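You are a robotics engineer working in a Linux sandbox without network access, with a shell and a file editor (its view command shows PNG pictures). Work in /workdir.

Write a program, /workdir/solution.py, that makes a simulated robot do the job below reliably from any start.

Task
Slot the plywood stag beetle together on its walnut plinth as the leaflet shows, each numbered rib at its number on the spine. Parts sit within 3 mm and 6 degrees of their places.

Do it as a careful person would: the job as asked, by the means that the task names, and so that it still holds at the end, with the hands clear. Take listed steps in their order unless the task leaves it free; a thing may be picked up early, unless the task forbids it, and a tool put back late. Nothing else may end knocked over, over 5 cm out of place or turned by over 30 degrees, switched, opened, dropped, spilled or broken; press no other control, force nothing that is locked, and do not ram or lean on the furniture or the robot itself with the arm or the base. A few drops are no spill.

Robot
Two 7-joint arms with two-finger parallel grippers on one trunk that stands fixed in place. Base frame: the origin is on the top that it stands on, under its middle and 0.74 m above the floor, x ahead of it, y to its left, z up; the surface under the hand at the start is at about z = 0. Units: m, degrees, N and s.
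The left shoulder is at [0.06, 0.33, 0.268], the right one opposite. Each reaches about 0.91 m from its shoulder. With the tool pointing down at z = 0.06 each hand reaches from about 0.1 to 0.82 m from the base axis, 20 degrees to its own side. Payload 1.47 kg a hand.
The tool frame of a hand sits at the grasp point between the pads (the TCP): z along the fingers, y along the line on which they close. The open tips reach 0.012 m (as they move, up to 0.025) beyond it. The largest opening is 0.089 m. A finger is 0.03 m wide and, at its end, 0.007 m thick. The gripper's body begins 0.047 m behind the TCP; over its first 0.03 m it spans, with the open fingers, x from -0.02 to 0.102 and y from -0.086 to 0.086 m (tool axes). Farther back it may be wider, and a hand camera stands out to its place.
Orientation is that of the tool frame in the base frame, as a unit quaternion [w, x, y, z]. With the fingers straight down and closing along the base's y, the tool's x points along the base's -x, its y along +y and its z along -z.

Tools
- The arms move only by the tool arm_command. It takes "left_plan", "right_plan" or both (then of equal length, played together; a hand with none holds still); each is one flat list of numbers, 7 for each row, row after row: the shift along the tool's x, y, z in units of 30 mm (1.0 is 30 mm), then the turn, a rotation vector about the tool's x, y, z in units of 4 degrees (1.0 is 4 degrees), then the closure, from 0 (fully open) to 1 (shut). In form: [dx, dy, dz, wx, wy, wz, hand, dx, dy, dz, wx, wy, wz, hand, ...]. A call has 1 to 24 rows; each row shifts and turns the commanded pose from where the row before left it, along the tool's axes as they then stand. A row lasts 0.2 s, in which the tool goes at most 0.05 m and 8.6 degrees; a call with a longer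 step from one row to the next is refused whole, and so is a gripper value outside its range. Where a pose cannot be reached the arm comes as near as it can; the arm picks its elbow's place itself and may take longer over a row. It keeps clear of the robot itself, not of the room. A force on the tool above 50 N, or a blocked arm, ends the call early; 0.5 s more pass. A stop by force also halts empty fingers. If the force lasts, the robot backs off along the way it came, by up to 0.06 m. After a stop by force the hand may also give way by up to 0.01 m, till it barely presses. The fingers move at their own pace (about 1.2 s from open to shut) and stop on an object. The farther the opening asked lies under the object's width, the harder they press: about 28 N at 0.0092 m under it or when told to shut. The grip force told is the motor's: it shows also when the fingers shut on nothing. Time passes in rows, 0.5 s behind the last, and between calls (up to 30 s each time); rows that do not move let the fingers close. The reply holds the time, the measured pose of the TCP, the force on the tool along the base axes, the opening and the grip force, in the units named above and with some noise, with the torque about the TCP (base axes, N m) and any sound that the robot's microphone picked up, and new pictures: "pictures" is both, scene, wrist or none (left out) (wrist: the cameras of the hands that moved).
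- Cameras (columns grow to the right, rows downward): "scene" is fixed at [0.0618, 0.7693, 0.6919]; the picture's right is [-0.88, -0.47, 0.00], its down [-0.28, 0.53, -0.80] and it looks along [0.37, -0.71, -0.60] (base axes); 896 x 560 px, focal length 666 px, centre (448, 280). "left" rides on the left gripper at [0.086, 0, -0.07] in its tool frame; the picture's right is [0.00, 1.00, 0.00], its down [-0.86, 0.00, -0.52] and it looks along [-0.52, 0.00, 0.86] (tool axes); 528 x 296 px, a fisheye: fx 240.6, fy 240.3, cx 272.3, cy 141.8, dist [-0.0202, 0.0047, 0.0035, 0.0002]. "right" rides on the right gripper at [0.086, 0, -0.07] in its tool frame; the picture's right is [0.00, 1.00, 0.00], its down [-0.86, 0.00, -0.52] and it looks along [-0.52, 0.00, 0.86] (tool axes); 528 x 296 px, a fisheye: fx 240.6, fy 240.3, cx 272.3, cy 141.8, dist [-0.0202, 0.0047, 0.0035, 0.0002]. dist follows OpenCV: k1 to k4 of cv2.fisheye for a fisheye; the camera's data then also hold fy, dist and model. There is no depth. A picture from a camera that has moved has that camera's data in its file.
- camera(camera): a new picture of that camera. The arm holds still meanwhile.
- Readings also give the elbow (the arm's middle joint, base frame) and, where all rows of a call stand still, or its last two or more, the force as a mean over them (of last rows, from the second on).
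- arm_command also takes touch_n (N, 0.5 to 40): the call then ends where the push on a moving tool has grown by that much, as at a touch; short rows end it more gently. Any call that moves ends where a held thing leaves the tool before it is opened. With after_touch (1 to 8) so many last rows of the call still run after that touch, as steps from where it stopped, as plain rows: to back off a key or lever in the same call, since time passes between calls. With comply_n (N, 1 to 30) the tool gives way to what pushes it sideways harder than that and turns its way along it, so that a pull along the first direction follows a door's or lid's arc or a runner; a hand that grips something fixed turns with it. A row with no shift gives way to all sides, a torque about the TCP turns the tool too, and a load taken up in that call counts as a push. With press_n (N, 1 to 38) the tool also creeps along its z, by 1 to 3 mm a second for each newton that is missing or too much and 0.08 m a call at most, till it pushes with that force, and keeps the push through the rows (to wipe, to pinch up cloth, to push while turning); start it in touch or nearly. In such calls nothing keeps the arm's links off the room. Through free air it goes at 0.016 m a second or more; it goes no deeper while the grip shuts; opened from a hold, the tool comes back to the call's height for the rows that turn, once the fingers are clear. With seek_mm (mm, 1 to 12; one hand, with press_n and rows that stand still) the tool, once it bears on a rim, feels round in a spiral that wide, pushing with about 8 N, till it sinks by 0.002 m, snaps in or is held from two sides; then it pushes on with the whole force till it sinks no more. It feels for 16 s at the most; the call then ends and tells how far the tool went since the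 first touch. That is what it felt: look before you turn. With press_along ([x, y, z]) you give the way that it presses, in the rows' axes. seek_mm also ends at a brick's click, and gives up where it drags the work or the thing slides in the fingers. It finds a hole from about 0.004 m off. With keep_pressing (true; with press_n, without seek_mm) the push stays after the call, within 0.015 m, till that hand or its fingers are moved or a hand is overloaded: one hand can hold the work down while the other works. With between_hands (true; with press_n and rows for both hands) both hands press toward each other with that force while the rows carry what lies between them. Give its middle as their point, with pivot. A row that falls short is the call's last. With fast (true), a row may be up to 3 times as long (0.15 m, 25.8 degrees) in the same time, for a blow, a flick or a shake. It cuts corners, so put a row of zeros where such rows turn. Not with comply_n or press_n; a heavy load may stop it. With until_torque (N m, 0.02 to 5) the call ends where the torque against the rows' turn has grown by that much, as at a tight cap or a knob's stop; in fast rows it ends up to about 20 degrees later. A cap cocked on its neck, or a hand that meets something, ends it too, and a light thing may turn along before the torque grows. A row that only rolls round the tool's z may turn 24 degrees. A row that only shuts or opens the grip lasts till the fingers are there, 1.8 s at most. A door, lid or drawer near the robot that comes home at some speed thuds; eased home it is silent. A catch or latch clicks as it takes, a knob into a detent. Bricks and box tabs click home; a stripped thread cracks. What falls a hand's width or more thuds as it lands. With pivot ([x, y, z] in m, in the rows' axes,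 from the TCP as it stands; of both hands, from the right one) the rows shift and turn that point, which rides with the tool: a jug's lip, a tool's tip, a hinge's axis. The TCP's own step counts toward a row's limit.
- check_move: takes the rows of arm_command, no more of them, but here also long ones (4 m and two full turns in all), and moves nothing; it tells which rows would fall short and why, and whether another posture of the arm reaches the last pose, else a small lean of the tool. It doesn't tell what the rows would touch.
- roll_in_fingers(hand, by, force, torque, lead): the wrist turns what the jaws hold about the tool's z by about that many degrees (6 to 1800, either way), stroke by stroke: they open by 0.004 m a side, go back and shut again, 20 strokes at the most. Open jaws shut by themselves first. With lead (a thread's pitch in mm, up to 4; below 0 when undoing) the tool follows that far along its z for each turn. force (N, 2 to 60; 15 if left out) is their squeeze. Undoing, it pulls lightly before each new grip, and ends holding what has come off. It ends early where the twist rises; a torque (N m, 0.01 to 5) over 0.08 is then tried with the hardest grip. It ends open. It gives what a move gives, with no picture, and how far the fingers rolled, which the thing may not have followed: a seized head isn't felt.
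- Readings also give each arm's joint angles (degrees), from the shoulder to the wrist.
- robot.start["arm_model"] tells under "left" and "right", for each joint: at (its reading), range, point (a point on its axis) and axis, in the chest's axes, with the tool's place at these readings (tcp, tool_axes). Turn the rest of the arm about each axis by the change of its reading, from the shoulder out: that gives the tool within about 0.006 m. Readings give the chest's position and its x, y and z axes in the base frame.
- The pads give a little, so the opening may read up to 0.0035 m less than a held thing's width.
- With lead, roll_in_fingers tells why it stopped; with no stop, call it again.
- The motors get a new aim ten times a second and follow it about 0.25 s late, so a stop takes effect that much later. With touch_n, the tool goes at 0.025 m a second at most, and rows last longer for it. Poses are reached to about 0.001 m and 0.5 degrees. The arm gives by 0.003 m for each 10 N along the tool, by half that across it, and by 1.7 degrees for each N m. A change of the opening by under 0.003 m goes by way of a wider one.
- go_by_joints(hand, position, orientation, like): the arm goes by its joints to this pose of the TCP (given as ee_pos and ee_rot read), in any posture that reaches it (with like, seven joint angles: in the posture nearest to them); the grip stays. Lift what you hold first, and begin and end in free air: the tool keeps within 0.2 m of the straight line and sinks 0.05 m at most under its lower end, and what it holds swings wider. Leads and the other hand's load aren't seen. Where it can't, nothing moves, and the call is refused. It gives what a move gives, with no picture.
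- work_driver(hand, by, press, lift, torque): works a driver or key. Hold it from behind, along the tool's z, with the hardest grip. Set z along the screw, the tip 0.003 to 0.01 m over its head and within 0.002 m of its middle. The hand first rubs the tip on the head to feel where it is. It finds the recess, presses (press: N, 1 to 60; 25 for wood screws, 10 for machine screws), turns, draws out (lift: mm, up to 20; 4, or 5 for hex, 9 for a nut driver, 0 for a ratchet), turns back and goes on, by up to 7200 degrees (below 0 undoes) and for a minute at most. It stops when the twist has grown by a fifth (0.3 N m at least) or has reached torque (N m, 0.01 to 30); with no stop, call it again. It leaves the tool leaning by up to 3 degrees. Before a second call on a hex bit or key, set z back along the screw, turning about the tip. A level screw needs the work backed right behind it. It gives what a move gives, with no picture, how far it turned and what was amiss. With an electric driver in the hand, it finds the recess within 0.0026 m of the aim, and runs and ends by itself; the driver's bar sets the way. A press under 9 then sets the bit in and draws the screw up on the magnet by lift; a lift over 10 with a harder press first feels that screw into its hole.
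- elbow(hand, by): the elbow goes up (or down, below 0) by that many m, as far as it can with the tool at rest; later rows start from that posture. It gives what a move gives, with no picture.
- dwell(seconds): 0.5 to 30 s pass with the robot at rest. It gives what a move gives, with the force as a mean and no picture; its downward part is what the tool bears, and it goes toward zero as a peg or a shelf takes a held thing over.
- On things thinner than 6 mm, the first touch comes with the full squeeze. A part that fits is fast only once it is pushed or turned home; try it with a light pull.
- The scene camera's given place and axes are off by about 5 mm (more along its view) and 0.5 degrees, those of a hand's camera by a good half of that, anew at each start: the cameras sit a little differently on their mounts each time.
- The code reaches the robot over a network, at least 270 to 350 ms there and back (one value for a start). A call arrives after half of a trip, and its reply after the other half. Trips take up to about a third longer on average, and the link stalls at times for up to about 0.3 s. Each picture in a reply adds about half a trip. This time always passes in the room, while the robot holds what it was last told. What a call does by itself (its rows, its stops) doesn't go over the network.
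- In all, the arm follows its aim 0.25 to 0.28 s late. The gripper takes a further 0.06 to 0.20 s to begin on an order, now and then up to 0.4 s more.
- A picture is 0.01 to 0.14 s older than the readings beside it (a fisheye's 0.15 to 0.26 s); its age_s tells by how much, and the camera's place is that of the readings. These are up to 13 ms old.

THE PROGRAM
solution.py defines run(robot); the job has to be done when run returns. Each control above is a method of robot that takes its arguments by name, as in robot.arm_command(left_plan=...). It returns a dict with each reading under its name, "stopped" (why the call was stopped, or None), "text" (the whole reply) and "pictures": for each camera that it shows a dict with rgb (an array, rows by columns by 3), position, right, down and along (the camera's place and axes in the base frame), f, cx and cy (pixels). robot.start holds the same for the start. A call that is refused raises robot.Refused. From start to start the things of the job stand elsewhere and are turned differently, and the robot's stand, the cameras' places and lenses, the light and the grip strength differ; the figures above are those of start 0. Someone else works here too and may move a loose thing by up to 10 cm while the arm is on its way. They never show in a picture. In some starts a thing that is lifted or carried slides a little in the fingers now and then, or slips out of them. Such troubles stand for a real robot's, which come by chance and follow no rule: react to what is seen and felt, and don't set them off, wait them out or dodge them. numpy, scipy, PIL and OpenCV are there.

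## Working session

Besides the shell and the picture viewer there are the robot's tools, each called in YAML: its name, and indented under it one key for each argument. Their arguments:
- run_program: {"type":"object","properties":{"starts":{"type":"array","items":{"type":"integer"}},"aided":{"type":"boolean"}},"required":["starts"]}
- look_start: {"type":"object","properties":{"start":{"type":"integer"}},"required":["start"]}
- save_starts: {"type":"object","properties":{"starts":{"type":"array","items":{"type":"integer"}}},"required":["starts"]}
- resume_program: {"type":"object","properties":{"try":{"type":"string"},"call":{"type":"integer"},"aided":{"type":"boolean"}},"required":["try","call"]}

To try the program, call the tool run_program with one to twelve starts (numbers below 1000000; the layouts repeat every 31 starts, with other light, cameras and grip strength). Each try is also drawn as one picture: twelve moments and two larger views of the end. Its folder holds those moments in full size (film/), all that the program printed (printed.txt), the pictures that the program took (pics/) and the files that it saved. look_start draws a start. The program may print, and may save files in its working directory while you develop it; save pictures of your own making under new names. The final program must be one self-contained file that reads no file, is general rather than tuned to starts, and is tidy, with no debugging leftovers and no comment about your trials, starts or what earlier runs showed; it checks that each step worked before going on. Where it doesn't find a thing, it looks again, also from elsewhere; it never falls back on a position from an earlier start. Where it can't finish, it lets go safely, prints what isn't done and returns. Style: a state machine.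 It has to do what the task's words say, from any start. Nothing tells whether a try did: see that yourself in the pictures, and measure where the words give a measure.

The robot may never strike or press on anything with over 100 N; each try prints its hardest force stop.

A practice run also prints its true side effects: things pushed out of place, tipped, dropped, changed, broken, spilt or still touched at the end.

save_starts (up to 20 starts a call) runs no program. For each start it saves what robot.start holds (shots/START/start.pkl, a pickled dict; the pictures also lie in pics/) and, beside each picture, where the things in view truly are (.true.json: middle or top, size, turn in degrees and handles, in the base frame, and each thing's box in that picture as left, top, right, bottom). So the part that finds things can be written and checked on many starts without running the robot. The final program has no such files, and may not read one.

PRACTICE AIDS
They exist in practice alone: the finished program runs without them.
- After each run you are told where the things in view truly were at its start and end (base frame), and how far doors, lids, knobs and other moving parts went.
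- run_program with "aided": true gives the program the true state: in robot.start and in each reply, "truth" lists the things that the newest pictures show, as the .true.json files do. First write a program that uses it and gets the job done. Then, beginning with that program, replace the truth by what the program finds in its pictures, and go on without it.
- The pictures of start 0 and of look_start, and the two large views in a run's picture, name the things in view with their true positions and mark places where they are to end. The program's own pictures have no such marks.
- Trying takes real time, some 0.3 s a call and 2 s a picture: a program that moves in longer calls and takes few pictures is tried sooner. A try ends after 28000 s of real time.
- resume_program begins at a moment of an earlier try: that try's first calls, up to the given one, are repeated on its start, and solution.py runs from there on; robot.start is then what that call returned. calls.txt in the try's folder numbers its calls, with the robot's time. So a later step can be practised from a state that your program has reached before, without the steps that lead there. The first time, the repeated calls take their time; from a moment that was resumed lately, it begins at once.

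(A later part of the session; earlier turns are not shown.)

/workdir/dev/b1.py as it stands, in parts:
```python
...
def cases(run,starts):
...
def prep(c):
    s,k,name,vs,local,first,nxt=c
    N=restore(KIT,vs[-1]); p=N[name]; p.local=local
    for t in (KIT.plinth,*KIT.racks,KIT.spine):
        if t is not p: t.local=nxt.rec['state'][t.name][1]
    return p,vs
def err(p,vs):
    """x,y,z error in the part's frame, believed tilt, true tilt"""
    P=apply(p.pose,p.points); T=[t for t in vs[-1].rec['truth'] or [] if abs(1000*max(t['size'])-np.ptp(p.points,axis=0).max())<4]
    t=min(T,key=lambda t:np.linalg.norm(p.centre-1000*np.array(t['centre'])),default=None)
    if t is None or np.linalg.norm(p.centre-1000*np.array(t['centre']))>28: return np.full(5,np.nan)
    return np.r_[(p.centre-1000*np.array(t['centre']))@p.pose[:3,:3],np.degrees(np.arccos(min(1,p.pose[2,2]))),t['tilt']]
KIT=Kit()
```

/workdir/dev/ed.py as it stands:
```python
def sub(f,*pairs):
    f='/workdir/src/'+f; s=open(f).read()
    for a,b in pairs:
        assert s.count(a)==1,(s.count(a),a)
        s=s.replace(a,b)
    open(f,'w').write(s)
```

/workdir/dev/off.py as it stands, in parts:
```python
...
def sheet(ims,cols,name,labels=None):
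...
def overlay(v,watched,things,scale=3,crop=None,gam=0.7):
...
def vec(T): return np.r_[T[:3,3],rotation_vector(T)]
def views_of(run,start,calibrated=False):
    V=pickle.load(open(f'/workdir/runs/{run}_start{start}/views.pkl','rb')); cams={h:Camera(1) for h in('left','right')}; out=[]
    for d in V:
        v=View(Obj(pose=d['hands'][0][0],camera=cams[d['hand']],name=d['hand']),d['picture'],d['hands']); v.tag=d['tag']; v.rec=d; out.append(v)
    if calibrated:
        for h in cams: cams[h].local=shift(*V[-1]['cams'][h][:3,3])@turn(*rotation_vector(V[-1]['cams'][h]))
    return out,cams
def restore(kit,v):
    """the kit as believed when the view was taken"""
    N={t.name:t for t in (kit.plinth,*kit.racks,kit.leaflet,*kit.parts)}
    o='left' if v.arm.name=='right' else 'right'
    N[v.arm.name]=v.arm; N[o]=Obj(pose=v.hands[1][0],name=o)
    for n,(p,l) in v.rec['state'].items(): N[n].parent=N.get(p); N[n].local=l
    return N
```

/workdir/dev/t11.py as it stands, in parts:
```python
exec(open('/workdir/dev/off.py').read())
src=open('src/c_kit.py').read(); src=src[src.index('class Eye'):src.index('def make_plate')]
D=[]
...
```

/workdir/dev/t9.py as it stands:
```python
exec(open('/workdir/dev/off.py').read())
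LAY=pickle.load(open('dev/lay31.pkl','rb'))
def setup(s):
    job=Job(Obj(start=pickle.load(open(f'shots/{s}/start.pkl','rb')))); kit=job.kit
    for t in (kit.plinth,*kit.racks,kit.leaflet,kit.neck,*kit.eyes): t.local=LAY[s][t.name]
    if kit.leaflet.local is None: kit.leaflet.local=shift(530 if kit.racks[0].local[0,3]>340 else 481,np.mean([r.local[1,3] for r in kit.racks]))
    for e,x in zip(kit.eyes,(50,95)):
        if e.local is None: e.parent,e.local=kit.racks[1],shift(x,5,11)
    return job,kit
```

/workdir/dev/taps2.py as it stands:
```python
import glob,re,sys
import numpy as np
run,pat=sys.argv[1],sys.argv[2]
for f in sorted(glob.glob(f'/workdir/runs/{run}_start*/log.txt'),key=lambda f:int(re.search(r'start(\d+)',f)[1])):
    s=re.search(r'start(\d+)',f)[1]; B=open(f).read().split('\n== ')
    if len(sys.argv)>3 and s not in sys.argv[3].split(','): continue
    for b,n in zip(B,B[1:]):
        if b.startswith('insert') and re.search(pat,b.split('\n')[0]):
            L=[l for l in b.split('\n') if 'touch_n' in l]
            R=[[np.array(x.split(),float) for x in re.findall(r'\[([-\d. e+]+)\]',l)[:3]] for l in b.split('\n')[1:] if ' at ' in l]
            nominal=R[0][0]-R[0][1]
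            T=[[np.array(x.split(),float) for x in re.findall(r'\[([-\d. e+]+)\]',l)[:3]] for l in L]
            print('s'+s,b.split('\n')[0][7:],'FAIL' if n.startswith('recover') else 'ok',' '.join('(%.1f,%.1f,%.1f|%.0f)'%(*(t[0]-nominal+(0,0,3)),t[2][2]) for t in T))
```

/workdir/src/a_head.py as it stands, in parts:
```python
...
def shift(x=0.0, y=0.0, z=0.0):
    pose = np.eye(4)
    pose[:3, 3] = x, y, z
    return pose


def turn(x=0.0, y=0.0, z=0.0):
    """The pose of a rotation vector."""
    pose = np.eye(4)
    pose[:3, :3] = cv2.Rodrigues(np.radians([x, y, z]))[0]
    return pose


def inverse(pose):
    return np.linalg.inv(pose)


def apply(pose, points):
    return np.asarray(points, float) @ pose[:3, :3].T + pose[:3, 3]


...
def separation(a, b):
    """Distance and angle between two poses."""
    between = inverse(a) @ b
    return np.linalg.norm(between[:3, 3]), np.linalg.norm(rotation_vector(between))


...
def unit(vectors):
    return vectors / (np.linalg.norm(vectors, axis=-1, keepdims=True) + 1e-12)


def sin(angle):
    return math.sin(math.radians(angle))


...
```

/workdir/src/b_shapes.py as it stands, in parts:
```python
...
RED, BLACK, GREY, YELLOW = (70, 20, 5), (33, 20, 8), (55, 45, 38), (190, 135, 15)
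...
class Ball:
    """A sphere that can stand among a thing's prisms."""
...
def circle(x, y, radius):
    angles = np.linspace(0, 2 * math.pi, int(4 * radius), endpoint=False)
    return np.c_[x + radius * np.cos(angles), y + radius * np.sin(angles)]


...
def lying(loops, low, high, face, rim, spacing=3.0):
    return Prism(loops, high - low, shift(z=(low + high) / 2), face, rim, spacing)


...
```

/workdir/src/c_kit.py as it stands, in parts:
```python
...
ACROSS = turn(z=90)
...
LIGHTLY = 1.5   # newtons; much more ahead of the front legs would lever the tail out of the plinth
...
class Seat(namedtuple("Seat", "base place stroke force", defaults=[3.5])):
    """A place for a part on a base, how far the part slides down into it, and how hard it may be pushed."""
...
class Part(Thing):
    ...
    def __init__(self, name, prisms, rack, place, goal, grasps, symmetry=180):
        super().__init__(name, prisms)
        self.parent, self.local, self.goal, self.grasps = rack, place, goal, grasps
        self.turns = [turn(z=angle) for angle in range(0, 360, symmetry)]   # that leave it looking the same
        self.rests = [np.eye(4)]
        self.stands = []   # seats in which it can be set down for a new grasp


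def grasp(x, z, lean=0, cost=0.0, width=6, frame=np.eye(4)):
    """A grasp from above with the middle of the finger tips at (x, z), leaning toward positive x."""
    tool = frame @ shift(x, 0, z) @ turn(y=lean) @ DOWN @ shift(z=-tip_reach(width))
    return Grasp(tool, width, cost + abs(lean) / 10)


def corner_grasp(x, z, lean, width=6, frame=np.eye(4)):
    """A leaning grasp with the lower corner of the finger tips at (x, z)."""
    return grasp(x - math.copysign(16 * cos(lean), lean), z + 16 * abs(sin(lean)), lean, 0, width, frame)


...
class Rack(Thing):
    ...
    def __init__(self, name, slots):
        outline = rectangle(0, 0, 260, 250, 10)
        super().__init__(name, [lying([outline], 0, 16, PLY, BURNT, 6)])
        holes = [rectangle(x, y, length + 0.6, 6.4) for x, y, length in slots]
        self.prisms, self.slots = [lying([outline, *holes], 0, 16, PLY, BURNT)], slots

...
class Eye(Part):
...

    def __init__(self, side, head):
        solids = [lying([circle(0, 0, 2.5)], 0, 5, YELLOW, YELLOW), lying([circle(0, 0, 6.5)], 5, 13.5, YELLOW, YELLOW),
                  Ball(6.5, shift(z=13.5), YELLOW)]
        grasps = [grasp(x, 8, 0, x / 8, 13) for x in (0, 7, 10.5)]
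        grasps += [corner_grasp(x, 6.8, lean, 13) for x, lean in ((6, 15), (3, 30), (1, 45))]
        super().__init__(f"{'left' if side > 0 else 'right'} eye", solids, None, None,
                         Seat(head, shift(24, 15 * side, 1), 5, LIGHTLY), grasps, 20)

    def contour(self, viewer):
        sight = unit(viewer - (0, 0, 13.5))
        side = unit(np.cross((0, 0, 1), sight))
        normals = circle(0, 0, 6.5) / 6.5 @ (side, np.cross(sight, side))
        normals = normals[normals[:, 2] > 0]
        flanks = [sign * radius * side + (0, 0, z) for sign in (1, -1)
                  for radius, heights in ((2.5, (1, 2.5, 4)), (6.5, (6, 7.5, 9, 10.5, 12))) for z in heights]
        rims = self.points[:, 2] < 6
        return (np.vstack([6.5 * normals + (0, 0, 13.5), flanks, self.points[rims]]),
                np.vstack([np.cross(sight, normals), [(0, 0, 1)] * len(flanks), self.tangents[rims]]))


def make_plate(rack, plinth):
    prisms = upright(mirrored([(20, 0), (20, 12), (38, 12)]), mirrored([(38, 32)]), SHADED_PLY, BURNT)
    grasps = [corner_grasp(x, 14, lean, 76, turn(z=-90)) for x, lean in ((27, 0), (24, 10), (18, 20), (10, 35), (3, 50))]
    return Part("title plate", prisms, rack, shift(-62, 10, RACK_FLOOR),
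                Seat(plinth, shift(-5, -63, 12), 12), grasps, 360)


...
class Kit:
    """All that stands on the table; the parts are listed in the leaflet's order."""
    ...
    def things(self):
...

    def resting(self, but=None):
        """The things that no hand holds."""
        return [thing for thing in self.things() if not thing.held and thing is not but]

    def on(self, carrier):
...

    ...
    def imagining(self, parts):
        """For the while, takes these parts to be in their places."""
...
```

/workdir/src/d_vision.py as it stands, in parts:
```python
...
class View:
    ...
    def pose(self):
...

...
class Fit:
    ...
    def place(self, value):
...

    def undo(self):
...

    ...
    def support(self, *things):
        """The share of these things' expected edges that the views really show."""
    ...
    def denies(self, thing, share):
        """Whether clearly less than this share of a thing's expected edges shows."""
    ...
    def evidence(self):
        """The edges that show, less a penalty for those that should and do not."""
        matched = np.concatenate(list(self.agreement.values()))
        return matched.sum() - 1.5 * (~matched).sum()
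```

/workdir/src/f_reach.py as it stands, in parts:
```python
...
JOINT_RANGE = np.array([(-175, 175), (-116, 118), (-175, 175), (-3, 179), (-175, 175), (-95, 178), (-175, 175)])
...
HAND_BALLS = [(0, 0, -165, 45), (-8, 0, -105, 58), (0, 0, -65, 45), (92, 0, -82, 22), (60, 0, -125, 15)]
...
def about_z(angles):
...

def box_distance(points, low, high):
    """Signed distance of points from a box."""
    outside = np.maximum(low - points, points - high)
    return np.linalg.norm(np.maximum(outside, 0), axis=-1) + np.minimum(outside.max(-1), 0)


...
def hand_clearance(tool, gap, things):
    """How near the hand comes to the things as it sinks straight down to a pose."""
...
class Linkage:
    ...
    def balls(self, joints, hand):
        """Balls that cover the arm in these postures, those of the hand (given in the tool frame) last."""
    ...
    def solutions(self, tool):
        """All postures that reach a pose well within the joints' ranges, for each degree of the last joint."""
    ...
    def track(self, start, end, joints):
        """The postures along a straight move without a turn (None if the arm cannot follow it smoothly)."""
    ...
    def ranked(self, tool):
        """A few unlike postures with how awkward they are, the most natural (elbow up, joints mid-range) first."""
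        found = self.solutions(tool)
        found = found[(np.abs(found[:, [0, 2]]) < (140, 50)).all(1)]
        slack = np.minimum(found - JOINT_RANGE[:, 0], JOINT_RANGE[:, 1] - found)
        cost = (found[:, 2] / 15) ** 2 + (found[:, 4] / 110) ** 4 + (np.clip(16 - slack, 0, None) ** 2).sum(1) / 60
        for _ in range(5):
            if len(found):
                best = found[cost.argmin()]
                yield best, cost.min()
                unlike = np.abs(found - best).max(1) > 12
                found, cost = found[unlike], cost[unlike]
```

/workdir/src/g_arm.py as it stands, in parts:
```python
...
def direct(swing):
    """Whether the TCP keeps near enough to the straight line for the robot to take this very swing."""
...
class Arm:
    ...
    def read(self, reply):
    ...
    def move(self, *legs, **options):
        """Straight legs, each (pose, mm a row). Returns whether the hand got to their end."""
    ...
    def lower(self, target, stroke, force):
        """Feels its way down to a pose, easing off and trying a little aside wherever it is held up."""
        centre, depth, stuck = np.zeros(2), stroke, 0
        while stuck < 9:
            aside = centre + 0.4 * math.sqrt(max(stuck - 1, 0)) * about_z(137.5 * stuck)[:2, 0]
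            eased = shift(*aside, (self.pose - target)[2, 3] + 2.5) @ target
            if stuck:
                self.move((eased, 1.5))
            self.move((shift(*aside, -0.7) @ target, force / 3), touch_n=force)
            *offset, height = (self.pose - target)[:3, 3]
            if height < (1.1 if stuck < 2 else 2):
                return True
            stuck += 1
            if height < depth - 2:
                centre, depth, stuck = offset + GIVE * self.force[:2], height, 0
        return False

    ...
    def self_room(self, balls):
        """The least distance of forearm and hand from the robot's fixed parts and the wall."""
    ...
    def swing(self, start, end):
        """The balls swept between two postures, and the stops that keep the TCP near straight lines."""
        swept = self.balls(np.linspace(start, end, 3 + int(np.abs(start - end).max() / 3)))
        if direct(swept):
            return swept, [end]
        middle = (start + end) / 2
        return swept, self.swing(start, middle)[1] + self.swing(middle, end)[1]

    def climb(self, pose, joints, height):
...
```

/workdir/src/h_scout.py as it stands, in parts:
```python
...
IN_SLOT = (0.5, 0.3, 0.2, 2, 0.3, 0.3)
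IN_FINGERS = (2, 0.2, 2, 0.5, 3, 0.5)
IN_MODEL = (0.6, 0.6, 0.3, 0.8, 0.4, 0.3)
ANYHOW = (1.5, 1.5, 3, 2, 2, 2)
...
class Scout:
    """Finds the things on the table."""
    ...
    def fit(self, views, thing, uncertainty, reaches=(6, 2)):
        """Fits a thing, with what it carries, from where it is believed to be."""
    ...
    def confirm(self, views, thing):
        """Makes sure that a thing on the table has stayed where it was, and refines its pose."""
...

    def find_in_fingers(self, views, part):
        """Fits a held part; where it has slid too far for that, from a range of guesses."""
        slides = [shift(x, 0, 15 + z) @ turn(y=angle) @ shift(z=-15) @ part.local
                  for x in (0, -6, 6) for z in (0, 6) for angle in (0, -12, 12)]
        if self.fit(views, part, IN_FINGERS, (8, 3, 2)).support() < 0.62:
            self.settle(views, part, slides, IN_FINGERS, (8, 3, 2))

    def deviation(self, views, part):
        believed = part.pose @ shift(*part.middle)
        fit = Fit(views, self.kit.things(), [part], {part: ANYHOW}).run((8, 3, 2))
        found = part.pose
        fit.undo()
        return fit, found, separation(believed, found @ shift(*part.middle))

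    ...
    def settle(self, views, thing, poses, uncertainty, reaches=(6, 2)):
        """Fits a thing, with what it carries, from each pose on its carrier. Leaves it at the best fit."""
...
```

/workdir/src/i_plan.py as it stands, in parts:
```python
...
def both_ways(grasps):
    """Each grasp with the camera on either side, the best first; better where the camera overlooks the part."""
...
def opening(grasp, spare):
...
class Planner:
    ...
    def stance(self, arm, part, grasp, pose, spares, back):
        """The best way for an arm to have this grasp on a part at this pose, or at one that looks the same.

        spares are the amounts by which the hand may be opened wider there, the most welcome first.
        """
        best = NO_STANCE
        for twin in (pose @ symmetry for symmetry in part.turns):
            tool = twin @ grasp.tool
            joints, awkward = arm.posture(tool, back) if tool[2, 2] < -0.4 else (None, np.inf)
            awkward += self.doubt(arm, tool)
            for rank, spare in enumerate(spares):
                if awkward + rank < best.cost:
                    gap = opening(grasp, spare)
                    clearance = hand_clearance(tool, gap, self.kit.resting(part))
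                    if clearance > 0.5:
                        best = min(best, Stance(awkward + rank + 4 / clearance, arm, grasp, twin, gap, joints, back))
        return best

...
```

```bash
cd /workdir
python - <<'E'
exec(open('dev/ed.py').read())
sub('f_reach.py',('''def box_distance(''','''def wrist_bend(postures):
    """How far these postures are from the one with a straight wrist in which the arm loses a freedom."""
    return np.hypot(np.abs(postures[:, 4]) - 90, postures[:, 5] + 8)


def box_distance('''),
('''        slack = np.minimum(found - JOINT_RANGE[:, 0], JOINT_RANGE[:, 1] - found)
''','''        found = found[wrist_bend(found) > 28]
        slack = np.minimum(found - JOINT_RANGE[:, 0], JOINT_RANGE[:, 1] - found)
'''))
sub('g_arm.py',('''        """The balls swept between two postures, and the stops that keep the TCP near straight lines."""
        swept = self.balls(np.linspace(start, end, 3 + int(np.abs(start - end).max() / 3)))
        if direct(swept):
            return swept, [end]
        middle = (start + end) / 2
        return swept, self.swing(start, middle)[1] + self.swing(middle, end)[1]
''','''        """The balls swept between two postures, and the stops on the way.

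        These keep the TCP near straight lines and lead a laden hand around the straight wrist.
        """
        postures = np.linspace(start, end, 3 + int(np.abs(start - end).max() / 3))
        swept, bends, middle = self.balls(postures), wrist_bend(postures), (start + end) / 2
        if self.kit.on(self) and bends.min() < min(20, bends[0], bends[-1]):
            middle = postures[bends.argmin()]
            middle[4:6] = math.copysign(135, middle[4]), 35
        elif direct(swept):
            return swept, [end]
        swings, stops = zip(self.swing(start, middle), self.swing(middle, end))
        return np.vstack(swings), sum(stops, [])
'''),
('''        while stuck < 9:
            aside = centre + 0.4 * math.sqrt(max(stuck - 1, 0)) * about_z(137.5 * stuck)[:2, 0]
            eased = shift(*aside, (self.pose - target)[2, 3] + 2.5) @ target
            if stuck:
                self.move((eased, 1.5))
            self.move((shift(*aside, -0.7) @ target, force / 3), touch_n=force)
''','''        while stuck < 18:
            spread = 0.25 * math.sqrt(max(stuck - 1, 0))
            twisted = target @ turn(*spread * sin(100 * stuck) * target[2, :3])
            tried = shift(*centre + spread * about_z(137.5 * stuck)[:2, 0]) @ twisted
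            if stuck:
                self.move((shift(z=(self.pose - target)[2, 3] + 2.5) @ tried, 1.5))
            self.move((shift(z=-0.7) @ tried, force / 3), touch_n=force)
'''))
E
```

```text
(no output)
```

```bash
cd /workdir; python - <<'E'
exec(open('dev/ed.py').read())
sub('f_reach.py',('''    """How far these postures are from the one with a straight wrist in which the arm loses a freedom."""
    return np.hypot(np.abs(postures[:, 4]) - 90, postures[:, 5] + 8)
''','''    """By how much the wrist's joints in these postures differ from where the arm loses a freedom."""
    return np.c_[postures[:, 4] - np.copysign(90, postures[:, 4]), postures[:, 5] + 8]
'''),('found[wrist_bend(found) > 28]','found[np.linalg.norm(wrist_bend(found), axis=1) > 28]'))
sub('g_arm.py',('''        swept, bends, middle = self.balls(postures), wrist_bend(postures), (start + end) / 2
        if self.kit.on(self) and bends.min() < min(20, bends[0], bends[-1]):
            middle = postures[bends.argmin()]
            middle[4:6] = math.copysign(135, middle[4]), 35
''','''        swept, middle = self.balls(postures), (start + end) / 2
        bends = np.linalg.norm(wrist_bend(postures), axis=1)
        if self.kit.on(self) and bends.min() < min(24, bends[0], bends[-1]):
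            middle = postures[bends.argmin()]
            middle[4:6] += (50 - bends.min()) * unit(wrist_bend(middle[None])[0])
'''))
E
cat > dev/b2.py <<'E'
exec(open('/workdir/dev/b1.py').read())
S=Scout(KIT,[])
def merit(f): m=f.agreement[f.watched[0]]; return m.sum(),len(m)
R=[]
for c in cases('019',map(int,sys.argv[1:])):
    if not c[5]: continue
    p,vs=prep(c); e0=err(p,vs); P=p.pose@shift(*p.middle)
    f0=S.fit(vs,p,(0.4,0.2,0.4,0.3,0.7,0.3),(2,)); m0=merit(f0); f0.undo()
    f1=S.fit(vs,p,IN_FINGERS,(6,3,2)); m1=merit(f1); d=separation(P,p.pose@shift(*p.middle)); e1=err(p,vs); f1.undo()
    if m0[0]<0.8*m0[1] or d[0]>1.2 or np.abs(e0[:3]).max()>1.2 or m0[1]<20:
        print(c[0],c[1],c[2],len(vs),'stay %d/%d'%m0,'fit %d/%d'%m1,'moved %.1f %.1f'%d,'true',e0[[0,2,4]].round(1),'after',e1[[0,2]].round(1),flush=True)
E
(python dev/b2.py 0 1 2 3 4 5 > /tmp/a.txt & python dev/b2.py 8 9 10 12 13 > /tmp/b.txt; wait); cat /tmp/a.txt /tmp/b.txt
```

```text
0 94 right eye 2 stay 5/15 fit 8/14 moved 0.6 0.0 true [nan nan nan] after [nan nan]
1 39 rib 1 2 stay 50/57 fit 47/56 moved 1.2 0.2 true [0.3 0.  0. ] after [1.2 0.9]
1 99 left eye 2 stay 8/8 fit 8/8 moved 0.4 0.1 true [nan nan nan] after [nan nan]
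1 104 right eye 2 stay 8/8 fit 8/8 moved 0.3 0.0 true [nan nan nan] after [nan nan]
1 109 title plate 2 stay 27/38 fit 39/39 moved 0.7 3.3 true [nan nan nan] after [nan nan]
2 49 rib 1 2 stay 48/62 fit 53/67 moved 1.4 0.3 true [-0.1 -0.1  0. ] after [ 0.6 -1.3]
2 79 rib 7 2 stay 66/87 fit 63/82 moved 0.7 0.1 true [-0.5  0.2  0. ] after [-0.8 -0.4]
2 84 rib 8 2 stay 39/53 fit 34/50 moved 1.1 0.4 true [ 0.4 -0.4  0. ] after [-0.7 -0.6]
2 93 rib 8 2 stay 87/95 fit 89/90 moved 1.0 0.2 true [ 1.3 -0.6  0. ] after [ 0.3 -0.4]
2 118 left eye 2 stay 8/8 fit 8/8 moved 0.4 0.1 true [nan nan nan] after [nan nan]
2 123 right eye 2 stay 14/14 fit 14/14 moved 0.3 0.2 true [nan nan nan] after [nan nan]
2 128 title plate 1 stay 25/78 fit 60/60 moved 1.6 0.8 true [nan nan nan] after [nan nan]
2 132 title plate 2 stay 69/88 fit 70/89 moved 0.9 0.4 true [nan nan nan] after [nan nan]
2 137 title plate 2 stay 56/125 fit 127/128 moved 1.8 0.6 true [nan nan nan] after [nan nan]
3 79 neck 2 stay 33/43 fit 41/44 moved 1.3 1.0 true [ 0.2 -0.1  0. ] after [-0.7 -1. ]
3 89 right wing rail 2 stay 79/120 fit 81/122 moved 1.1 0.1 true [nan nan nan] after [nan nan]
3 99 left eye 2 stay 11/13 fit 9/13 moved 0.2 0.0 true [nan nan nan] after [nan nan]
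3 104 right eye 2 stay 12/14 fit 12/14 moved 0.3 0.4 true [nan nan nan] after [nan nan]
3 116 feeler 2 stay 74/101 fit 88/103 moved 1.4 0.4 true [0.4 0.2 1. ] after [-0.8  1. ]
4 53 rib 1 2 stay 41/53 fit 51/54 moved 0.9 0.5 true [-0.   0.5  0. ] after [0.5 1.3]
4 58 rib 2 2 stay 79/102 fit 82/97 moved 1.0 0.4 true [ 0.4 -0.2  0. ] after [0.5 0.8]
4 95 neck 2 stay 38/48 fit 42/45 moved 0.8 0.2 true [-0.6 -0.1  0. ] after [ 0.2 -0. ]
4 115 left eye 2 stay 5/13 fit 7/13 moved 0.3 0.1 true [nan nan nan] after [nan nan]
4 122 right eye 2 stay 11/14 fit 11/14 moved 0.1 0.0 true [nan nan nan] after [nan nan]
5 91 right wing rail 2 stay 78/99 fit 80/100 moved 0.4 0.2 true [nan nan nan] after [nan nan]
5 101 left eye 2 stay 6/15 fit 15/16 moved 0.9 0.2 true [nan nan nan] after [nan nan]
5 106 right eye 2 stay 6/14 fit 6/14 moved 0.3 0.0 true [nan nan nan] after [nan nan]
5 122 feeler 2 stay 63/110 fit 92/112 moved 1.8 1.7 true [-0.  -0.2  1. ] after [-1.6  0.5]
8 81 neck 1 stay 14/16 fit 15/15 moved 1.0 2.0 true [-0.4 -0.5  0. ] after [-0.5 -1.5]
8 101 left eye 2 stay 14/14 fit 14/14 moved 0.1 0.0 true [nan nan nan] after [nan nan]
8 106 right eye 2 stay 12/18 fit 12/18 moved 0.1 0.2 true [nan nan nan] after [nan nan]
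9 35 wide leg arch 2 stay 67/150 fit 166/167 moved 7.0 0.5 true [0.7 6.6 0. ] after [-1.3 -0. ]
9 54 spine 2 stay 425/477 fit 451/471 moved 1.4 0.4 true [0.6 0.  0. ] after [-0.6  0.8]
9 59 rib 1 2 stay 34/69 fit 65/71 moved 2.5 1.7 true [0.1 3.3 4. ] after [-0.8  0.9]
9 74 rib 2 2 stay 28/109 fit 52/105 moved 2.7 1.9 true [-0.1  8.4 16. ] after [-2.8  7.4]
9 116 left wing rail 2 stay 48/134 fit 115/131 moved 2.0 2.9 true [1.2 2.2 4. ] after [0.2 0.4]
9 121 right wing rail 2 stay 82/111 fit 82/110 moved 0.6 0.2 true [nan nan nan] after [nan nan]
10 76 rib 8 2 stay 4/23 fit 25/30 moved 3.6 2.4 true [-0.   3.5  7. ] after [-1.2 -0. ]
12 43 rib 1 2 stay 48/50 fit 47/50 moved 0.6 0.4 true [-1.3  0.3  0. ] after [-0.8  0.7]
12 58 rib 4 2 stay 28/81 fit 31/82 moved 1.3 0.9 true [-2.1 15.8  6. ] after [-0.6 15.6]
12 86 rib 8 2 stay 60/85 fit 84/86 moved 1.7 2.5 true [0.2 1.7 4. ] after [0.4 0.1]
12 91 neck 2 stay 20/43 fit 34/38 moved 3.1 1.9 true [-0.6  2.9  3. ] after [-0.3 -0.2]
12 111 left eye 2 stay 9/10 fit 8/8 moved 0.5 0.1 true [nan nan nan] after [nan nan]
12 116 right eye 2 stay 13/16 fit 16/16 moved 0.6 0.5 true [nan nan nan] after [nan nan]
12 130 feeler 2 stay 84/106 fit 89/110 moved 0.5 0.2 true [0.4 0.2 0. ] after [0.  0.5]
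13 49 rib 3 2 stay 97/122 fit 109/126 moved 0.8 1.1 true [-0.7 -0.8  0. ] after [ 0.1 -0.8]
13 69 rib 7 2 stay 108/114 fit 96/99 moved 1.4 0.5 true [ 0.3 -0.3  0. ] after [-0.5  0.8]
13 79 neck 2 stay 54/73 fit 63/69 moved 1.0 0.6 true [-0.2 -0.5  0. ] after [ 0.7 -0. ]
13 95 neck 2 stay 44/71 fit 66/70 moved 1.7 1.9 true [-0.9  0.2  0. ] after [ 0.8 -0.1]
```

```bash
cd /workdir; python - <<'E'
exec(open('dev/ed.py').read())
s=open('src/h_scout.py').read()
a=s.index('    def find_in_fingers'); b=s.index('    def deviation')
sub('h_scout.py',(s[a:b],'''    def find_in_fingers(self, views, part, trust):
        """Fits a held part anew, where the views speak for that by more than the trust in its believed pose."""
        believed, middle = part.local, shift(*apply(part.local, part.middle))
        unmoved = self.fit(views, part, AS_GRIPPED, (2,))
        unmoved.undo()
        best = self.fit(views, part, IN_FINGERS, (6, 3, 2))
        if best.denies(part, 0.8):
            slides = [shift(*-drop * part.parent.pose[2, :3] * (1, 0, 1)) @ middle @ turn(y=angle) @ inverse(middle) @ believed
                      for drop in (2, 7, 12, 17) for angle in (0, 8, -8, 17, -17)]
            self.settle(views, part, slides, SLIPPED)
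            slid = self.fit(views, part, IN_FINGERS, (2, 2))
            best = slid if slid.beats(best, 0.4) else best
        best.place(best.value)
        if not best.beats(unmoved, trust):
            part.local = believed

'''),('''IN_FINGERS = (2, 0.2, 2, 0.5, 3, 0.5)
''','''AS_GRIPPED = (0.4, 0.2, 0.4, 0.3, 0.7, 0.3)
IN_FINGERS = (2, 0.2, 2, 0.5, 3, 0.5)
SLIPPED = (2.5, 0.2, 2.5, 0.5, 5, 0.5)
'''))
sub('d_vision.py',('''        return matched.sum() - 1.5 * (~matched).sum()
''','''        return matched.sum() - 1.5 * (~matched).sum()

    def beats(self, other, margin):
        """Whether this is a good fit, and better than another by a margin for each edge."""
        edges = sum(map(len, self.agreement.values()))
        return self.support() > 0.66 and self.evidence() > other.evidence() + margin * (edges + 18)
'''))
E
cat > dev/b2.py <<'E'
exec(open('/workdir/dev/b1.py').read())
S=Scout(KIT,[])
for c in cases(sys.argv[1],map(int,sys.argv[2:])):
    if not c[5]: continue
    p,vs=prep(c); e0=err(p,vs); P=p.pose@shift(*p.middle); t=time.time()
    S.find_in_fingers(vs,p,0.45); d=separation(P,p.pose@shift(*p.middle)); e1=err(p,vs); t=time.time()-t
    if d[0]>0.01 or np.abs(e0[:3]).max()>1.2 or t>1:
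        print(c[0],c[1],c[2],len(vs),'moved %.1f %.1f'%d,'true',e0[[0,2,4]].round(1),'after',e1[[0,2,3]].round(1),'%.1fs'%t,flush=True)
E
(python dev/b2.py 019 0 1 2 3 4 5 > /tmp/a.txt & python dev/b2.py 019 8 9 10 12 13 > /tmp/b.txt; wait); cat /tmp/a.txt /tmp/b.txt
```

```text
1 109 title plate 2 moved 0.7 3.3 true [nan nan nan] after [nan nan nan] 0.1s
2 79 rib 7 2 moved 0.0 0.0 true [-0.5  0.2  0. ] after [-0.5  0.2  0.2] 4.0s
2 84 rib 8 2 moved 0.0 0.0 true [ 0.4 -0.4  0. ] after [ 0.4 -0.4  0.3] 3.0s
2 93 rib 8 2 moved 0.0 0.0 true [ 1.3 -0.6  0. ] after [ 1.3 -0.6  0. ] 0.2s
2 128 title plate 1 moved 1.6 0.8 true [nan nan nan] after [nan nan nan] 0.2s
2 137 title plate 2 moved 1.8 0.6 true [nan nan nan] after [nan nan nan] 0.2s
3 89 right wing rail 2 moved 0.0 0.0 true [nan nan nan] after [nan nan nan] 4.3s
4 115 left eye 2 moved 1.4 16.7 true [nan nan nan] after [nan nan nan] 0.9s
5 101 left eye 2 moved 0.9 0.2 true [nan nan nan] after [nan nan nan] 0.1s
5 106 right eye 2 moved 1.9 8.4 true [nan nan nan] after [nan nan nan] 0.9s
5 122 feeler 2 moved 1.8 1.7 true [-0.  -0.2  1. ] after [-1.6  0.5  1.1] 0.2s
8 106 right eye 2 moved 0.0 0.0 true [nan nan nan] after [nan nan nan] 1.2s
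9 35 wide leg arch 2 moved 7.0 0.5 true [0.7 6.6 0. ] after [-1.3 -0.   0.3] 0.4s
9 59 rib 1 2 moved 2.5 1.7 true [0.1 3.3 4. ] after [-0.8  0.9  1.7] 0.2s
9 74 rib 2 2 moved 8.2 17.2 true [-0.1  8.4 16. ] after [ 0.3  0.3 17.3] 3.8s
9 116 left wing rail 2 moved 2.0 2.9 true [1.2 2.2 4. ] after [0.2 0.4 3.1] 0.4s
9 121 right wing rail 2 moved 0.0 0.0 true [nan nan nan] after [nan nan nan] 5.0s
10 76 rib 8 2 moved 3.6 2.4 true [-0.   3.5  7. ] after [-1.2 -0.   2.3] 0.1s
12 43 rib 1 2 moved 0.0 0.0 true [-1.3  0.3  0. ] after [-1.3  0.3  0.2] 0.1s
12 58 rib 4 2 moved 15.3 7.2 true [-2.1 15.8  6. ] after [-0.1  0.7  7.1] 3.8s
12 86 rib 8 2 moved 1.7 2.5 true [0.2 1.7 4. ] after [0.4 0.1 2.5] 0.3s
12 91 neck 2 moved 3.1 1.9 true [-0.6  2.9  3. ] after [-0.3 -0.2  1.8] 0.1s
13 95 neck 2 moved 1.7 1.9 true [-0.9  0.2  0. ] after [ 0.8 -0.1  1.7] 0.2s
```

```bash
cd /workdir; cat > dev/b3.py <<'E'
exec(open('/workdir/dev/b1.py').read())
ims=[];L=[]
for c in cases(sys.argv[1],map(int,sys.argv[3:])):
    if not c[5] or sys.argv[2] not in c[2]: continue
    p,vs=prep(c)
    for v in vs: ims.append(overlay(v,[p],KIT.things(),5,(250,250))); L.append('%d:%d %s'%(c[0],c[1],c[2]))
sheet(ims,6,'v',L)
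E
python dev/b3.py 019 eye 0 3 4 5 8
```

```text
(no output)
```

View /workdir/pics/v.png

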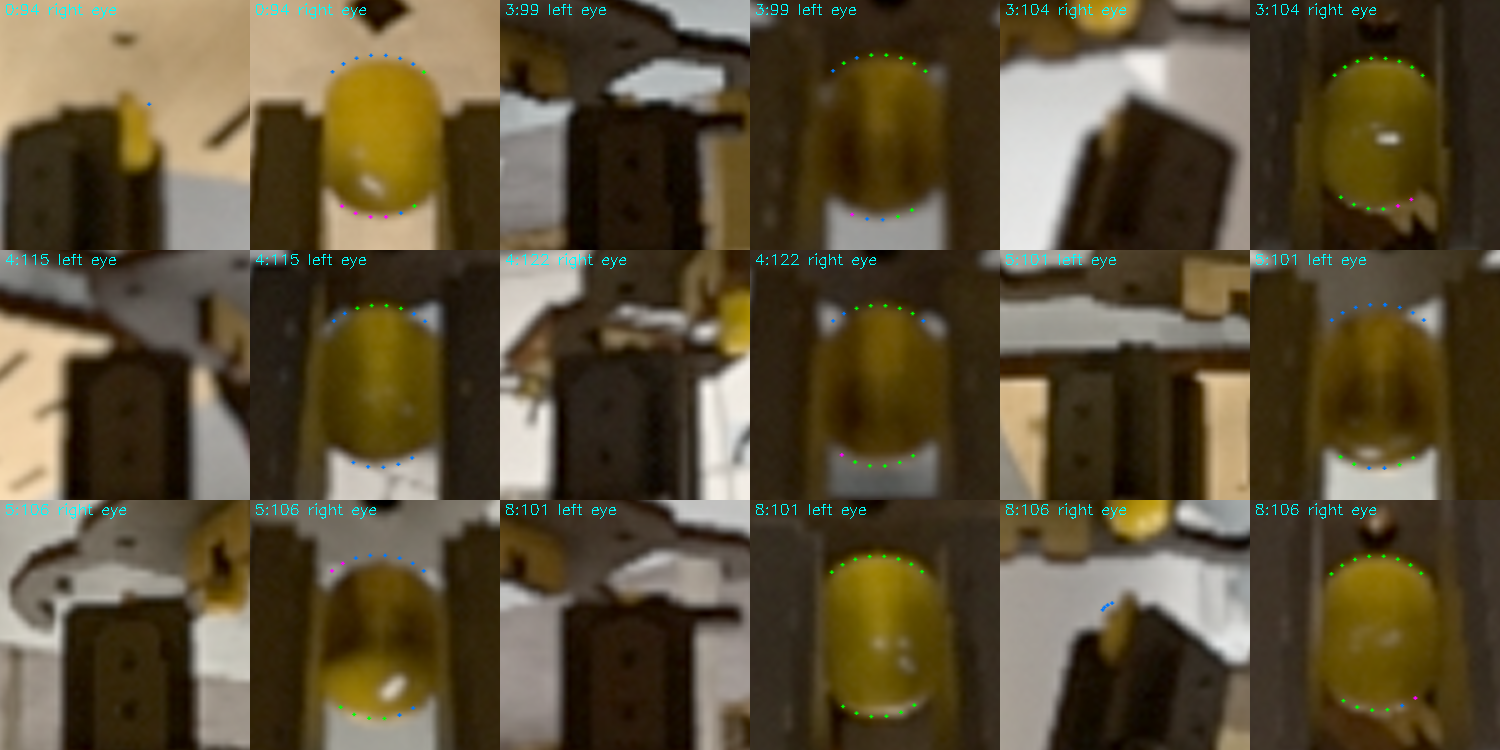

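```bash
cd /workdir; python - <<'E'
exec(open('dev/ed.py').read())
s=open('src/c_kit.py').read()
a=s.index('    def __init__(self, side, head):'); b=s.index('def make_plate')
sub('c_kit.py',(s[a:b],'''    def __init__(self, side, head):
        solids = [lying([circle(0, 0, 2.5)], 0, 5, YELLOW, YELLOW), lying([circle(0, 0, 6.3)], 5, 13.5, YELLOW, YELLOW),
                  Ball(6.3, shift(z=13.5), YELLOW)]
        grasps = [grasp(x, 8, 0, x / 8, 13, ACROSS) for x in (0, 7, 10.5)]
        grasps += [corner_grasp(x, 6.8, lean, 13, ACROSS) for x, lean in ((6, 15), (3, 30), (1, 45), (-4.5, 90))]
        grasps.append(grasp(-4.5, -12, 90, 0, 5, ACROSS))   # by the stem, to pass it to the other hand
        super().__init__(f"{'left' if side > 0 else 'right'} eye", solids, None, None,
                         Seat(head, shift(24, 15 * side, 1), 5, LIGHTLY), grasps, 20)
        self.rests.append(shift(z=6.5) @ turn(x=90) @ shift(z=-12))

    def contour(self, viewer):
        sight = unit(viewer - (0, 0, 13.5))
        side = unit(np.cross((0, 0, 1), sight))
        normals = circle(0, 0, 6.3) / 6.3 @ (side, np.cross(sight, side))
        normals = normals[normals[:, 2] > 0]
        flanks = [sign * radius * side + (0, 0, z) for sign in (1, -1)
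                  for radius, heights in ((2.5, (1, 2.5, 4)), (6.3, (6, 7.5, 9, 10.5, 12))) for z in heights]
        rims = self.points[:, 2] < 6
        return (np.vstack([6.3 * normals + (0, 0, 13.5), flanks, self.points[rims]]),
                np.vstack([np.cross(sight, normals), [(0, 0, 1)] * len(flanks), self.tangents[rims]]))


'''))
sub('h_scout.py',('if best.denies(part, 0.8):','if best.denies(part, 0.8) and not part.glossy:'))
sub('i_plan.py',('tool[2, 2] < -0.4','tool[2, 2] < 0.1'))
E
cat > dev/b4.py <<'E'
exec(open('/workdir/dev/off.py').read())
KIT=Kit(); S=Scout(KIT,[]); run=sys.argv[1]
for s in map(int,sys.argv[2:]):
    V,cams=views_of(run,s,True)
    for k in range(len(V)-1):
        if V[k].tag.startswith('verify') and V[k+1].tag==V[k].tag:
            N=restore(KIT,V[k]); p=N[V[k].tag[7:]]
            fit,found,(d,a)=S.deviation(V[k:k+2],p); m=fit.agreement[p]
            if m.sum()<0.7*len(m) or d>1.5 or a>3 or len(m)<15: print(s,k,p.name,'%d/%d %.1f %.1f'%(m.sum(),len(m),d,a),vec(inverse(p.pose)@found).round(1))
    R=[v for v in V if v.tag.startswith('review')]
    if R:
        N=restore(KIT,R[-1]); S.confirm(R,KIT.plinth); o=[]
        for p in KIT.parts:
            fit,found,(d,a)=S.deviation(R,p); m=fit.agreement[p]; o.append('%d/%d(%.1f,%.0f)'%(m.sum(),len(m),d,a))
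        print(s,'review',len(R),*o)
E
(python dev/b4.py 019 0 1 2 3 4 5 > /tmp/a.txt & python dev/b4.py 019 8 9 10 12 13 > /tmp/b.txt; wait); cat /tmp/a.txt /tmp/b.txt
```

```text
0 86 left wing rail 52/81 1.0 0.4 [-0.4  0.4  0.8  0.3  0.2 -0.2]
1 review 6 220/229(0.4,0) 161/167(0.2,0) 220/239(0.4,1) 423/646(0.2,0) 93/99(0.4,2) 156/185(0.5,1) 225/265(0.4,1) 220/280(0.1,1) 258/340(0.2,1) 281/326(0.5,0) 292/306(0.3,2) 204/230(0.5,2) 42/63(0.5,1) 219/277(1.6,0) 184/253(1.0,0) 689/809(0.2,0) 89/92(0.6,0) 99/107(0.6,0) 224/306(0.2,0) 311/389(0.5,1)
2 105 left wing rail 43/74 0.8 1.0 [-0.7  0.2 -0.4 -0.5  0.5 -0.7]
3 review 6 186/198(0.3,0) 169/211(0.4,1) 198/214(0.6,0) 411/698(0.7,0) 137/142(1.1,1) 201/264(0.8,1) 213/248(0.6,1) 202/261(0.6,1) 256/354(0.4,2) 267/311(0.3,0) 253/274(0.5,2) 180/220(0.4,1) 48/72(0.6,0) 272/340(0.2,1) 194/340(0.7,0) 719/820(0.4,1) 62/64(1.3,0) 94/96(0.7,0) 186/272(0.8,2) 266/354(0.1,2)
4 review 6 188/189(0.6,0) 164/180(0.7,1) 246/258(0.7,0) 403/621(0.3,0) 97/107(0.6,2) 136/176(0.4,1) 201/254(0.5,1) 251/306(0.1,1) 279/336(0.3,1) 251/298(0.1,0) 253/272(0.2,3) 188/220(0.2,1) 51/55(0.6,1) 219/242(0.5,0) 216/308(1.0,0) 696/826(0.3,0) 70/78(1.4,0) 97/103(0.4,0) 176/273(1.6,1) 265/374(0.5,1)
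5 93 right wing rail 64/79 1.5 0.2 [ 0.1 -0.4  1.5  0.1 -0.  -0.2]
5 review 6 186/198(0.2,0) 161/177(0.3,0) 221/237(0.4,1) 480/708(0.1,0) 136/147(0.6,2) 189/252(0.6,1) 206/259(0.5,1) 216/282(0.3,1) 300/374(0.1,0) 263/315(0.2,1) 265/280(0.3,3) 177/223(0.4,3) 39/64(0.1,0) 245/337(0.8,1) 230/327(0.7,0) 795/854(0.2,0) 102/109(0.4,0) 121/134(0.3,0) 211/311(0.4,1) 283/340(0.7,1)
8 88 left wing rail 47/78 0.8 0.3 [-0.1 -0.4  0.7 -0.2  0.1  0.2]
8 review 6 151/155(0.3,0) 144/152(0.2,0) 191/205(0.4,1) 404/544(0.5,0) 120/131(0.3,0) 202/255(0.1,0) 225/274(0.6,1) 250/295(0.6,0) 280/325(0.5,1) 249/267(0.6,0) 237/246(0.4,2) 195/224(0.7,2) 35/65(2.1,1) 254/305(1.2,0) 153/244(1.0,0) 641/701(0.7,0) 66/67(0.3,0) 115/124(0.5,0) 199/266(1.5,1) 310/370(0.9,0)
9 123 right wing rail 61/86 2.0 0.9 [ 0.5 -0.3  1.8  0.8 -0.4 -0.2]
12 review 6 203/204(0.5,0) 210/223(0.3,0) 215/227(0.1,0) 491/705(0.2,0) 114/120(0.6,1) 141/176(0.5,0) 174/210(0.7,0) 242/286(0.5,0) 275/328(0.3,1) 257/300(0.2,1) 315/329(0.5,3) 222/233(0.3,0) 41/48(0.6,1) 229/288(0.8,0) 190/238(1.0,0) 801/838(0.3,1) 87/87(0.8,0) 101/101(1.2,0) 166/278(0.8,1) 313/404(0.5,0)
13 51 rib 3 99/116 1.6 1.1 [ 0.9  0.1 -1.4  0.1 -0.2  1.1]
```

```bash
cd /workdir; cat > dev/t23.py <<'E'
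exec(open('/workdir/dev/t9.py').read())
def why(job,kit,p,pose,back):
    for arm in job.arms:
        for g in both_ways(p.grasps):
          for sym in p.turns:
            tool=pose@sym@g.tool; o=[]
            for q,c in arm.linkage.ranked(tool):
                tr=arm.linkage.track(tool,back@tool,q)
                b=arm.linkage.balls(q if tr is None else tr,HAND_BALLS); o.append('%s%.0f'%('x' if tr is None else '',arm.self_room(b)))
            n=len(arm.linkage.solutions(tool))
            if n: print(arm.name,tool[:3,3].round(),'z',tool[:3,2].round(1),'x',tool[:3,0].round(1),n,o,'clear %.1f'%hand_clearance(tool,opening(g,5),kit.resting(p)))
job,kit=setup(7); p=kit.parts[-2]
print(vec(kit.plinth.pose),p.goal.pose[:3,3],[vec(r.pose) for r in kit.racks],kit.neck.centre,[e.centre for e in kit.eyes])
with kit.imagining(kit.parts[:-2]): why(job,kit,p,p.goal.pose,shift(z=27))
job,kit=setup(20); p=kit.neck
print(vec(kit.plinth.pose),vec(p.pose),[vec(r.pose) for r in kit.racks],[e.centre for e in kit.eyes]); p.turns=p.turns[:1]
why(job,kit,p,p.pose,shift(z=60))
E
python dev/t23.py
```

```text
[244. 264.   0.   0.   0. -90.] [181. 269.  12.] [array([324., 599.,   0.,   0.,   0., -90.]), array([ 268.04, -109.75,    0.  ,   -0.  ,   -0.  ,  -91.  ])] [149. 497.  12.] [array([131.96, 104.33,   9.9 ]), array([ 454.64, -208.62,    9.9 ])]
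left [170. 269.  43.] z [-0. -0. -1.] x [ 1.  0. -0.] 200 ['-1', '-1', '-1', '-1', '-1'] clear -8.1
left [170. 269.  43.] z [-0. -0. -1.] x [-1. -0.  0.] 232 ['-16', '-16', '-16', '-16', '-16'] clear 3.6
left [170. 269.  45.] z [ 0.2  0.  -1. ] x [1.  0.  0.2] 29 ['-34', '-34'] clear 5.6
left [170. 269.  45.] z [ 0.2  0.  -1. ] x [-1.  -0.  -0.2] 29 ['-34', '-34'] clear 6.0
left [175. 269.  49.] z [ 0.8  0.  -0.6] x [0.6 0.  0.8] 141 [] clear 3.1
left [175. 269.  49.] z [ 0.8  0.  -0.6] x [-0.6 -0.  -0.8] 120 [] clear 3.1
right [170. 269.  43.] z [-0. -0. -1.] x [ 1.  0. -0.] 156 ['-64', '-64', '-64', '-64', '-64'] clear -8.1
right [170. 269.  43.] z [-0. -0. -1.] x [-1. -0.  0.] 156 ['-70', '-70', '-70', '-70', '-70'] clear 3.6
right [170. 269.  45.] z [ 0.2  0.  -1. ] x [1.  0.  0.2] 163 ['-97', '-97', '-97', '-97', '-97'] clear 5.6
right [170. 269.  45.] z [ 0.2  0.  -1. ] x [-1.  -0.  -0.2] 163 ['-97', '-97', '-97', '-97', '-97'] clear 6.0
right [172. 269.  47.] z [ 0.3  0.  -0.9] x [0.9 0.  0.3] 172 ['-119', '-119', '-119', '-119', '-119'] clear 6.3
right [172. 269.  47.] z [ 0.3  0.  -0.9] x [-0.9 -0.  -0.3] 172 ['-119', '-119', '-119', '-119', '-119'] clear 6.3
right [175. 269.  49.] z [ 0.6  0.  -0.8] x [0.8 0.  0.6] 184 ['-127', '-127', '-127', '-127', '-127'] clear 3.5
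right [175. 269.  49.] z [ 0.6  0.  -0.8] x [-0.8 -0.  -0.6] 184 ['-127', '-127', '-127', '-127', '-127'] clear 3.5
right [175. 269.  49.] z [ 0.8  0.  -0.6] x [0.6 0.  0.8] 193 ['-101', '-101', '-101', '-101', '-101'] clear 3.1
right [175. 269.  49.] z [ 0.8  0.  -0.6] x [-0.6 -0.  -0.8] 193 ['-97', '-97', '-97', '-97', '-97'] clear 3.1
[313. 195.   0.   0.   0. -90.] [156. 266.   0.   0.   0.  -8.] [array([375.26, 484.38,   0.  ,  -0.  ,  -0.  , -92.  ]), array([ 365.39, -164.96,    0.  ,    0.  ,    0.  ,  -84.  ])] [array([ 375.59, -214.19,   20.9 ]), array([ 380.3 , -258.94,   20.9 ])]
left [177. 263.  34.] z [ 0. -0. -1.] x [-1.   0.1 -0. ] 264 ['-20', '-20', '-20', '-20', '-20'] clear 8.8
left [135. 269.  34.] z [ 0. -0. -1.] x [ 1.  -0.1  0. ] 54 ['-30', '-30', '-30'] clear 8.8
left [177. 263.  34.] z [ 0. -0. -1.] x [ 1.  -0.1  0. ] 236 ['8', '8', '8', '8'] clear 8.8
left [135. 269.  34.] z [ 0. -0. -1.] x [-1.   0.1 -0. ] 73 ['-30', '-30', '-30', '-30'] clear 8.8
left [183. 262.  33.] z [-0.3  0.  -1. ] x [-1.   0.1  0.3] 343 ['x2', 'x2', 'x2'] clear 4.6
left [183. 262.  33.] z [-0.3  0.  -1. ] x [ 1.  -0.1 -0.3] 317 [] clear 4.6
left [187. 262.  31.] z [-0.5  0.1 -0.9] x [-0.9  0.1  0.5] 503 ['29', '29', '29', '29', '29'] clear 1.8
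left [187. 262.  31.] z [-0.5  0.1 -0.9] x [ 0.9 -0.1 -0.5] 515 ['51', '51', '52', '51', '53'] clear 1.8
left [189. 261.  31.] z [-0.7  0.1 -0.7] x [-0.7  0.1  0.7] 484 ['56', '56', '56', '56', '56'] clear 1.8
left [123. 271.  31.] z [ 0.7 -0.1 -0.7] x [ 0.7 -0.1  0.7] 220 ['-65', 'x-62'] clear 1.8
left [189. 261.  31.] z [-0.7  0.1 -0.7] x [ 0.7 -0.1 -0.7] 505 ['87', '87', '87', '87', '87'] clear -5.3
left [123. 271.  31.] z [ 0.7 -0.1 -0.7] x [-0.7  0.1 -0.7] 211 ['-65', 'x-65'] clear 1.8
left [190. 261.  28.] z [-0.9  0.1 -0.5] x [-0.5  0.1  0.9] 445 ['87', '87', '87', '87', '87'] clear -5.3
left [122. 271.  28.] z [ 0.9 -0.1 -0.5] x [ 0.5 -0.1  0.9] 323 ['-60', '-60', 'x-60', '-60', 'x-60'] clear 1.9
left [190. 261.  28.] z [-0.9  0.1 -0.5] x [ 0.5 -0.1 -0.9] 461 ['98', '98', '98', '98', '98'] clear -27.6
left [122. 271.  28.] z [ 0.9 -0.1 -0.5] x [-0.5  0.1 -0.9] 323 ['-63', '-63', 'x-63', '-63', 'x-63'] clear -27.6
right [177. 263.  34.] z [ 0. -0. -1.] x [-1.   0.1 -0. ] 155 ['-74', '-74', '-74', '-74', '-74'] clear 8.8
right [135. 269.  34.] z [ 0. -0. -1.] x [ 1.  -0.1  0. ] 155 ['-93', '-93', '-93', '-93', '-93'] clear 8.8
right [177. 263.  34.] z [ 0. -0. -1.] x [ 1.  -0.1  0. ] 155 ['-55', '-55', '-55', '-55', '-55'] clear 8.8
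right [135. 269.  34.] z [ 0. -0. -1.] x [-1.   0.1 -0. ] 155 ['-93', '-93', '-93', '-93', '-93'] clear 8.8
right [183. 262.  33.] z [-0.3  0.  -1. ] x [-1.   0.1  0.3] 161 ['-53', '-53', '-53', '-53', '-53'] clear 4.6
right [129. 270.  33.] z [ 0.3 -0.  -1. ] x [ 1.  -0.1  0.3] 162 ['-135', '-135', '-135', '-135', '-135'] clear 4.6
right [183. 262.  33.] z [-0.3  0.  -1. ] x [ 1.  -0.1 -0.3] 161 ['-19', '-19', '-19', '-19', '-19'] clear 4.6
right [129. 270.  33.] z [ 0.3 -0.  -1. ] x [-1.   0.1 -0.3] 162 ['-135', '-135', '-135', '-135', '-135'] clear 4.6
right [187. 262.  31.] z [-0.5  0.1 -0.9] x [-0.9  0.1  0.5] 162 ['-33', '-33', '-33', '-33', '-33'] clear 1.8
right [125. 270.  31.] z [ 0.5 -0.1 -0.9] x [ 0.9 -0.1  0.5] 167 ['-125', '-125', '-125', '-125', '-125'] clear 1.8
right [187. 262.  31.] z [-0.5  0.1 -0.9] x [ 0.9 -0.1 -0.5] 162 ['12', '12', '12', '12', '12'] clear 1.8
right [125. 270.  31.] z [ 0.5 -0.1 -0.9] x [-0.9  0.1 -0.5] 167 ['-125', '-125', '-125', '-125', '-125'] clear 1.8
right [189. 261.  31.] z [-0.7  0.1 -0.7] x [-0.7  0.1  0.7] 166 ['-7', '-7', '-7', '-7', '-7'] clear 1.8
right [123. 271.  31.] z [ 0.7 -0.1 -0.7] x [ 0.7 -0.1  0.7] 166 ['-119', '-119', '-119', '-119', '-119'] clear 1.8
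right [189. 261.  31.] z [-0.7  0.1 -0.7] x [ 0.7 -0.1 -0.7] 166 ['33', '33', '33', '33', '33'] clear -5.3
right [123. 271.  31.] z [ 0.7 -0.1 -0.7] x [-0.7  0.1 -0.7] 166 ['-119', '-119', '-119', '-119', '-119'] clear 1.8
right [190. 261.  28.] z [-0.9  0.1 -0.5] x [-0.5  0.1  0.9] 153 ['24', '24', '24', '24', '24'] clear -5.3
right [122. 271.  28.] z [ 0.9 -0.1 -0.5] x [ 0.5 -0.1  0.9] 161 ['-114', '-114', '-114', '-114', '-114'] clear 1.9
right [190. 261.  28.] z [-0.9  0.1 -0.5] x [ 0.5 -0.1 -0.9] 153 ['44', '44', '44', '44', '44'] clear -27.6
right [122. 271.  28.] z [ 0.9 -0.1 -0.5] x [-0.5  0.1 -0.9] 161 ['-117', '-117', '-117', '-117', '-117'] clear -27.6
```

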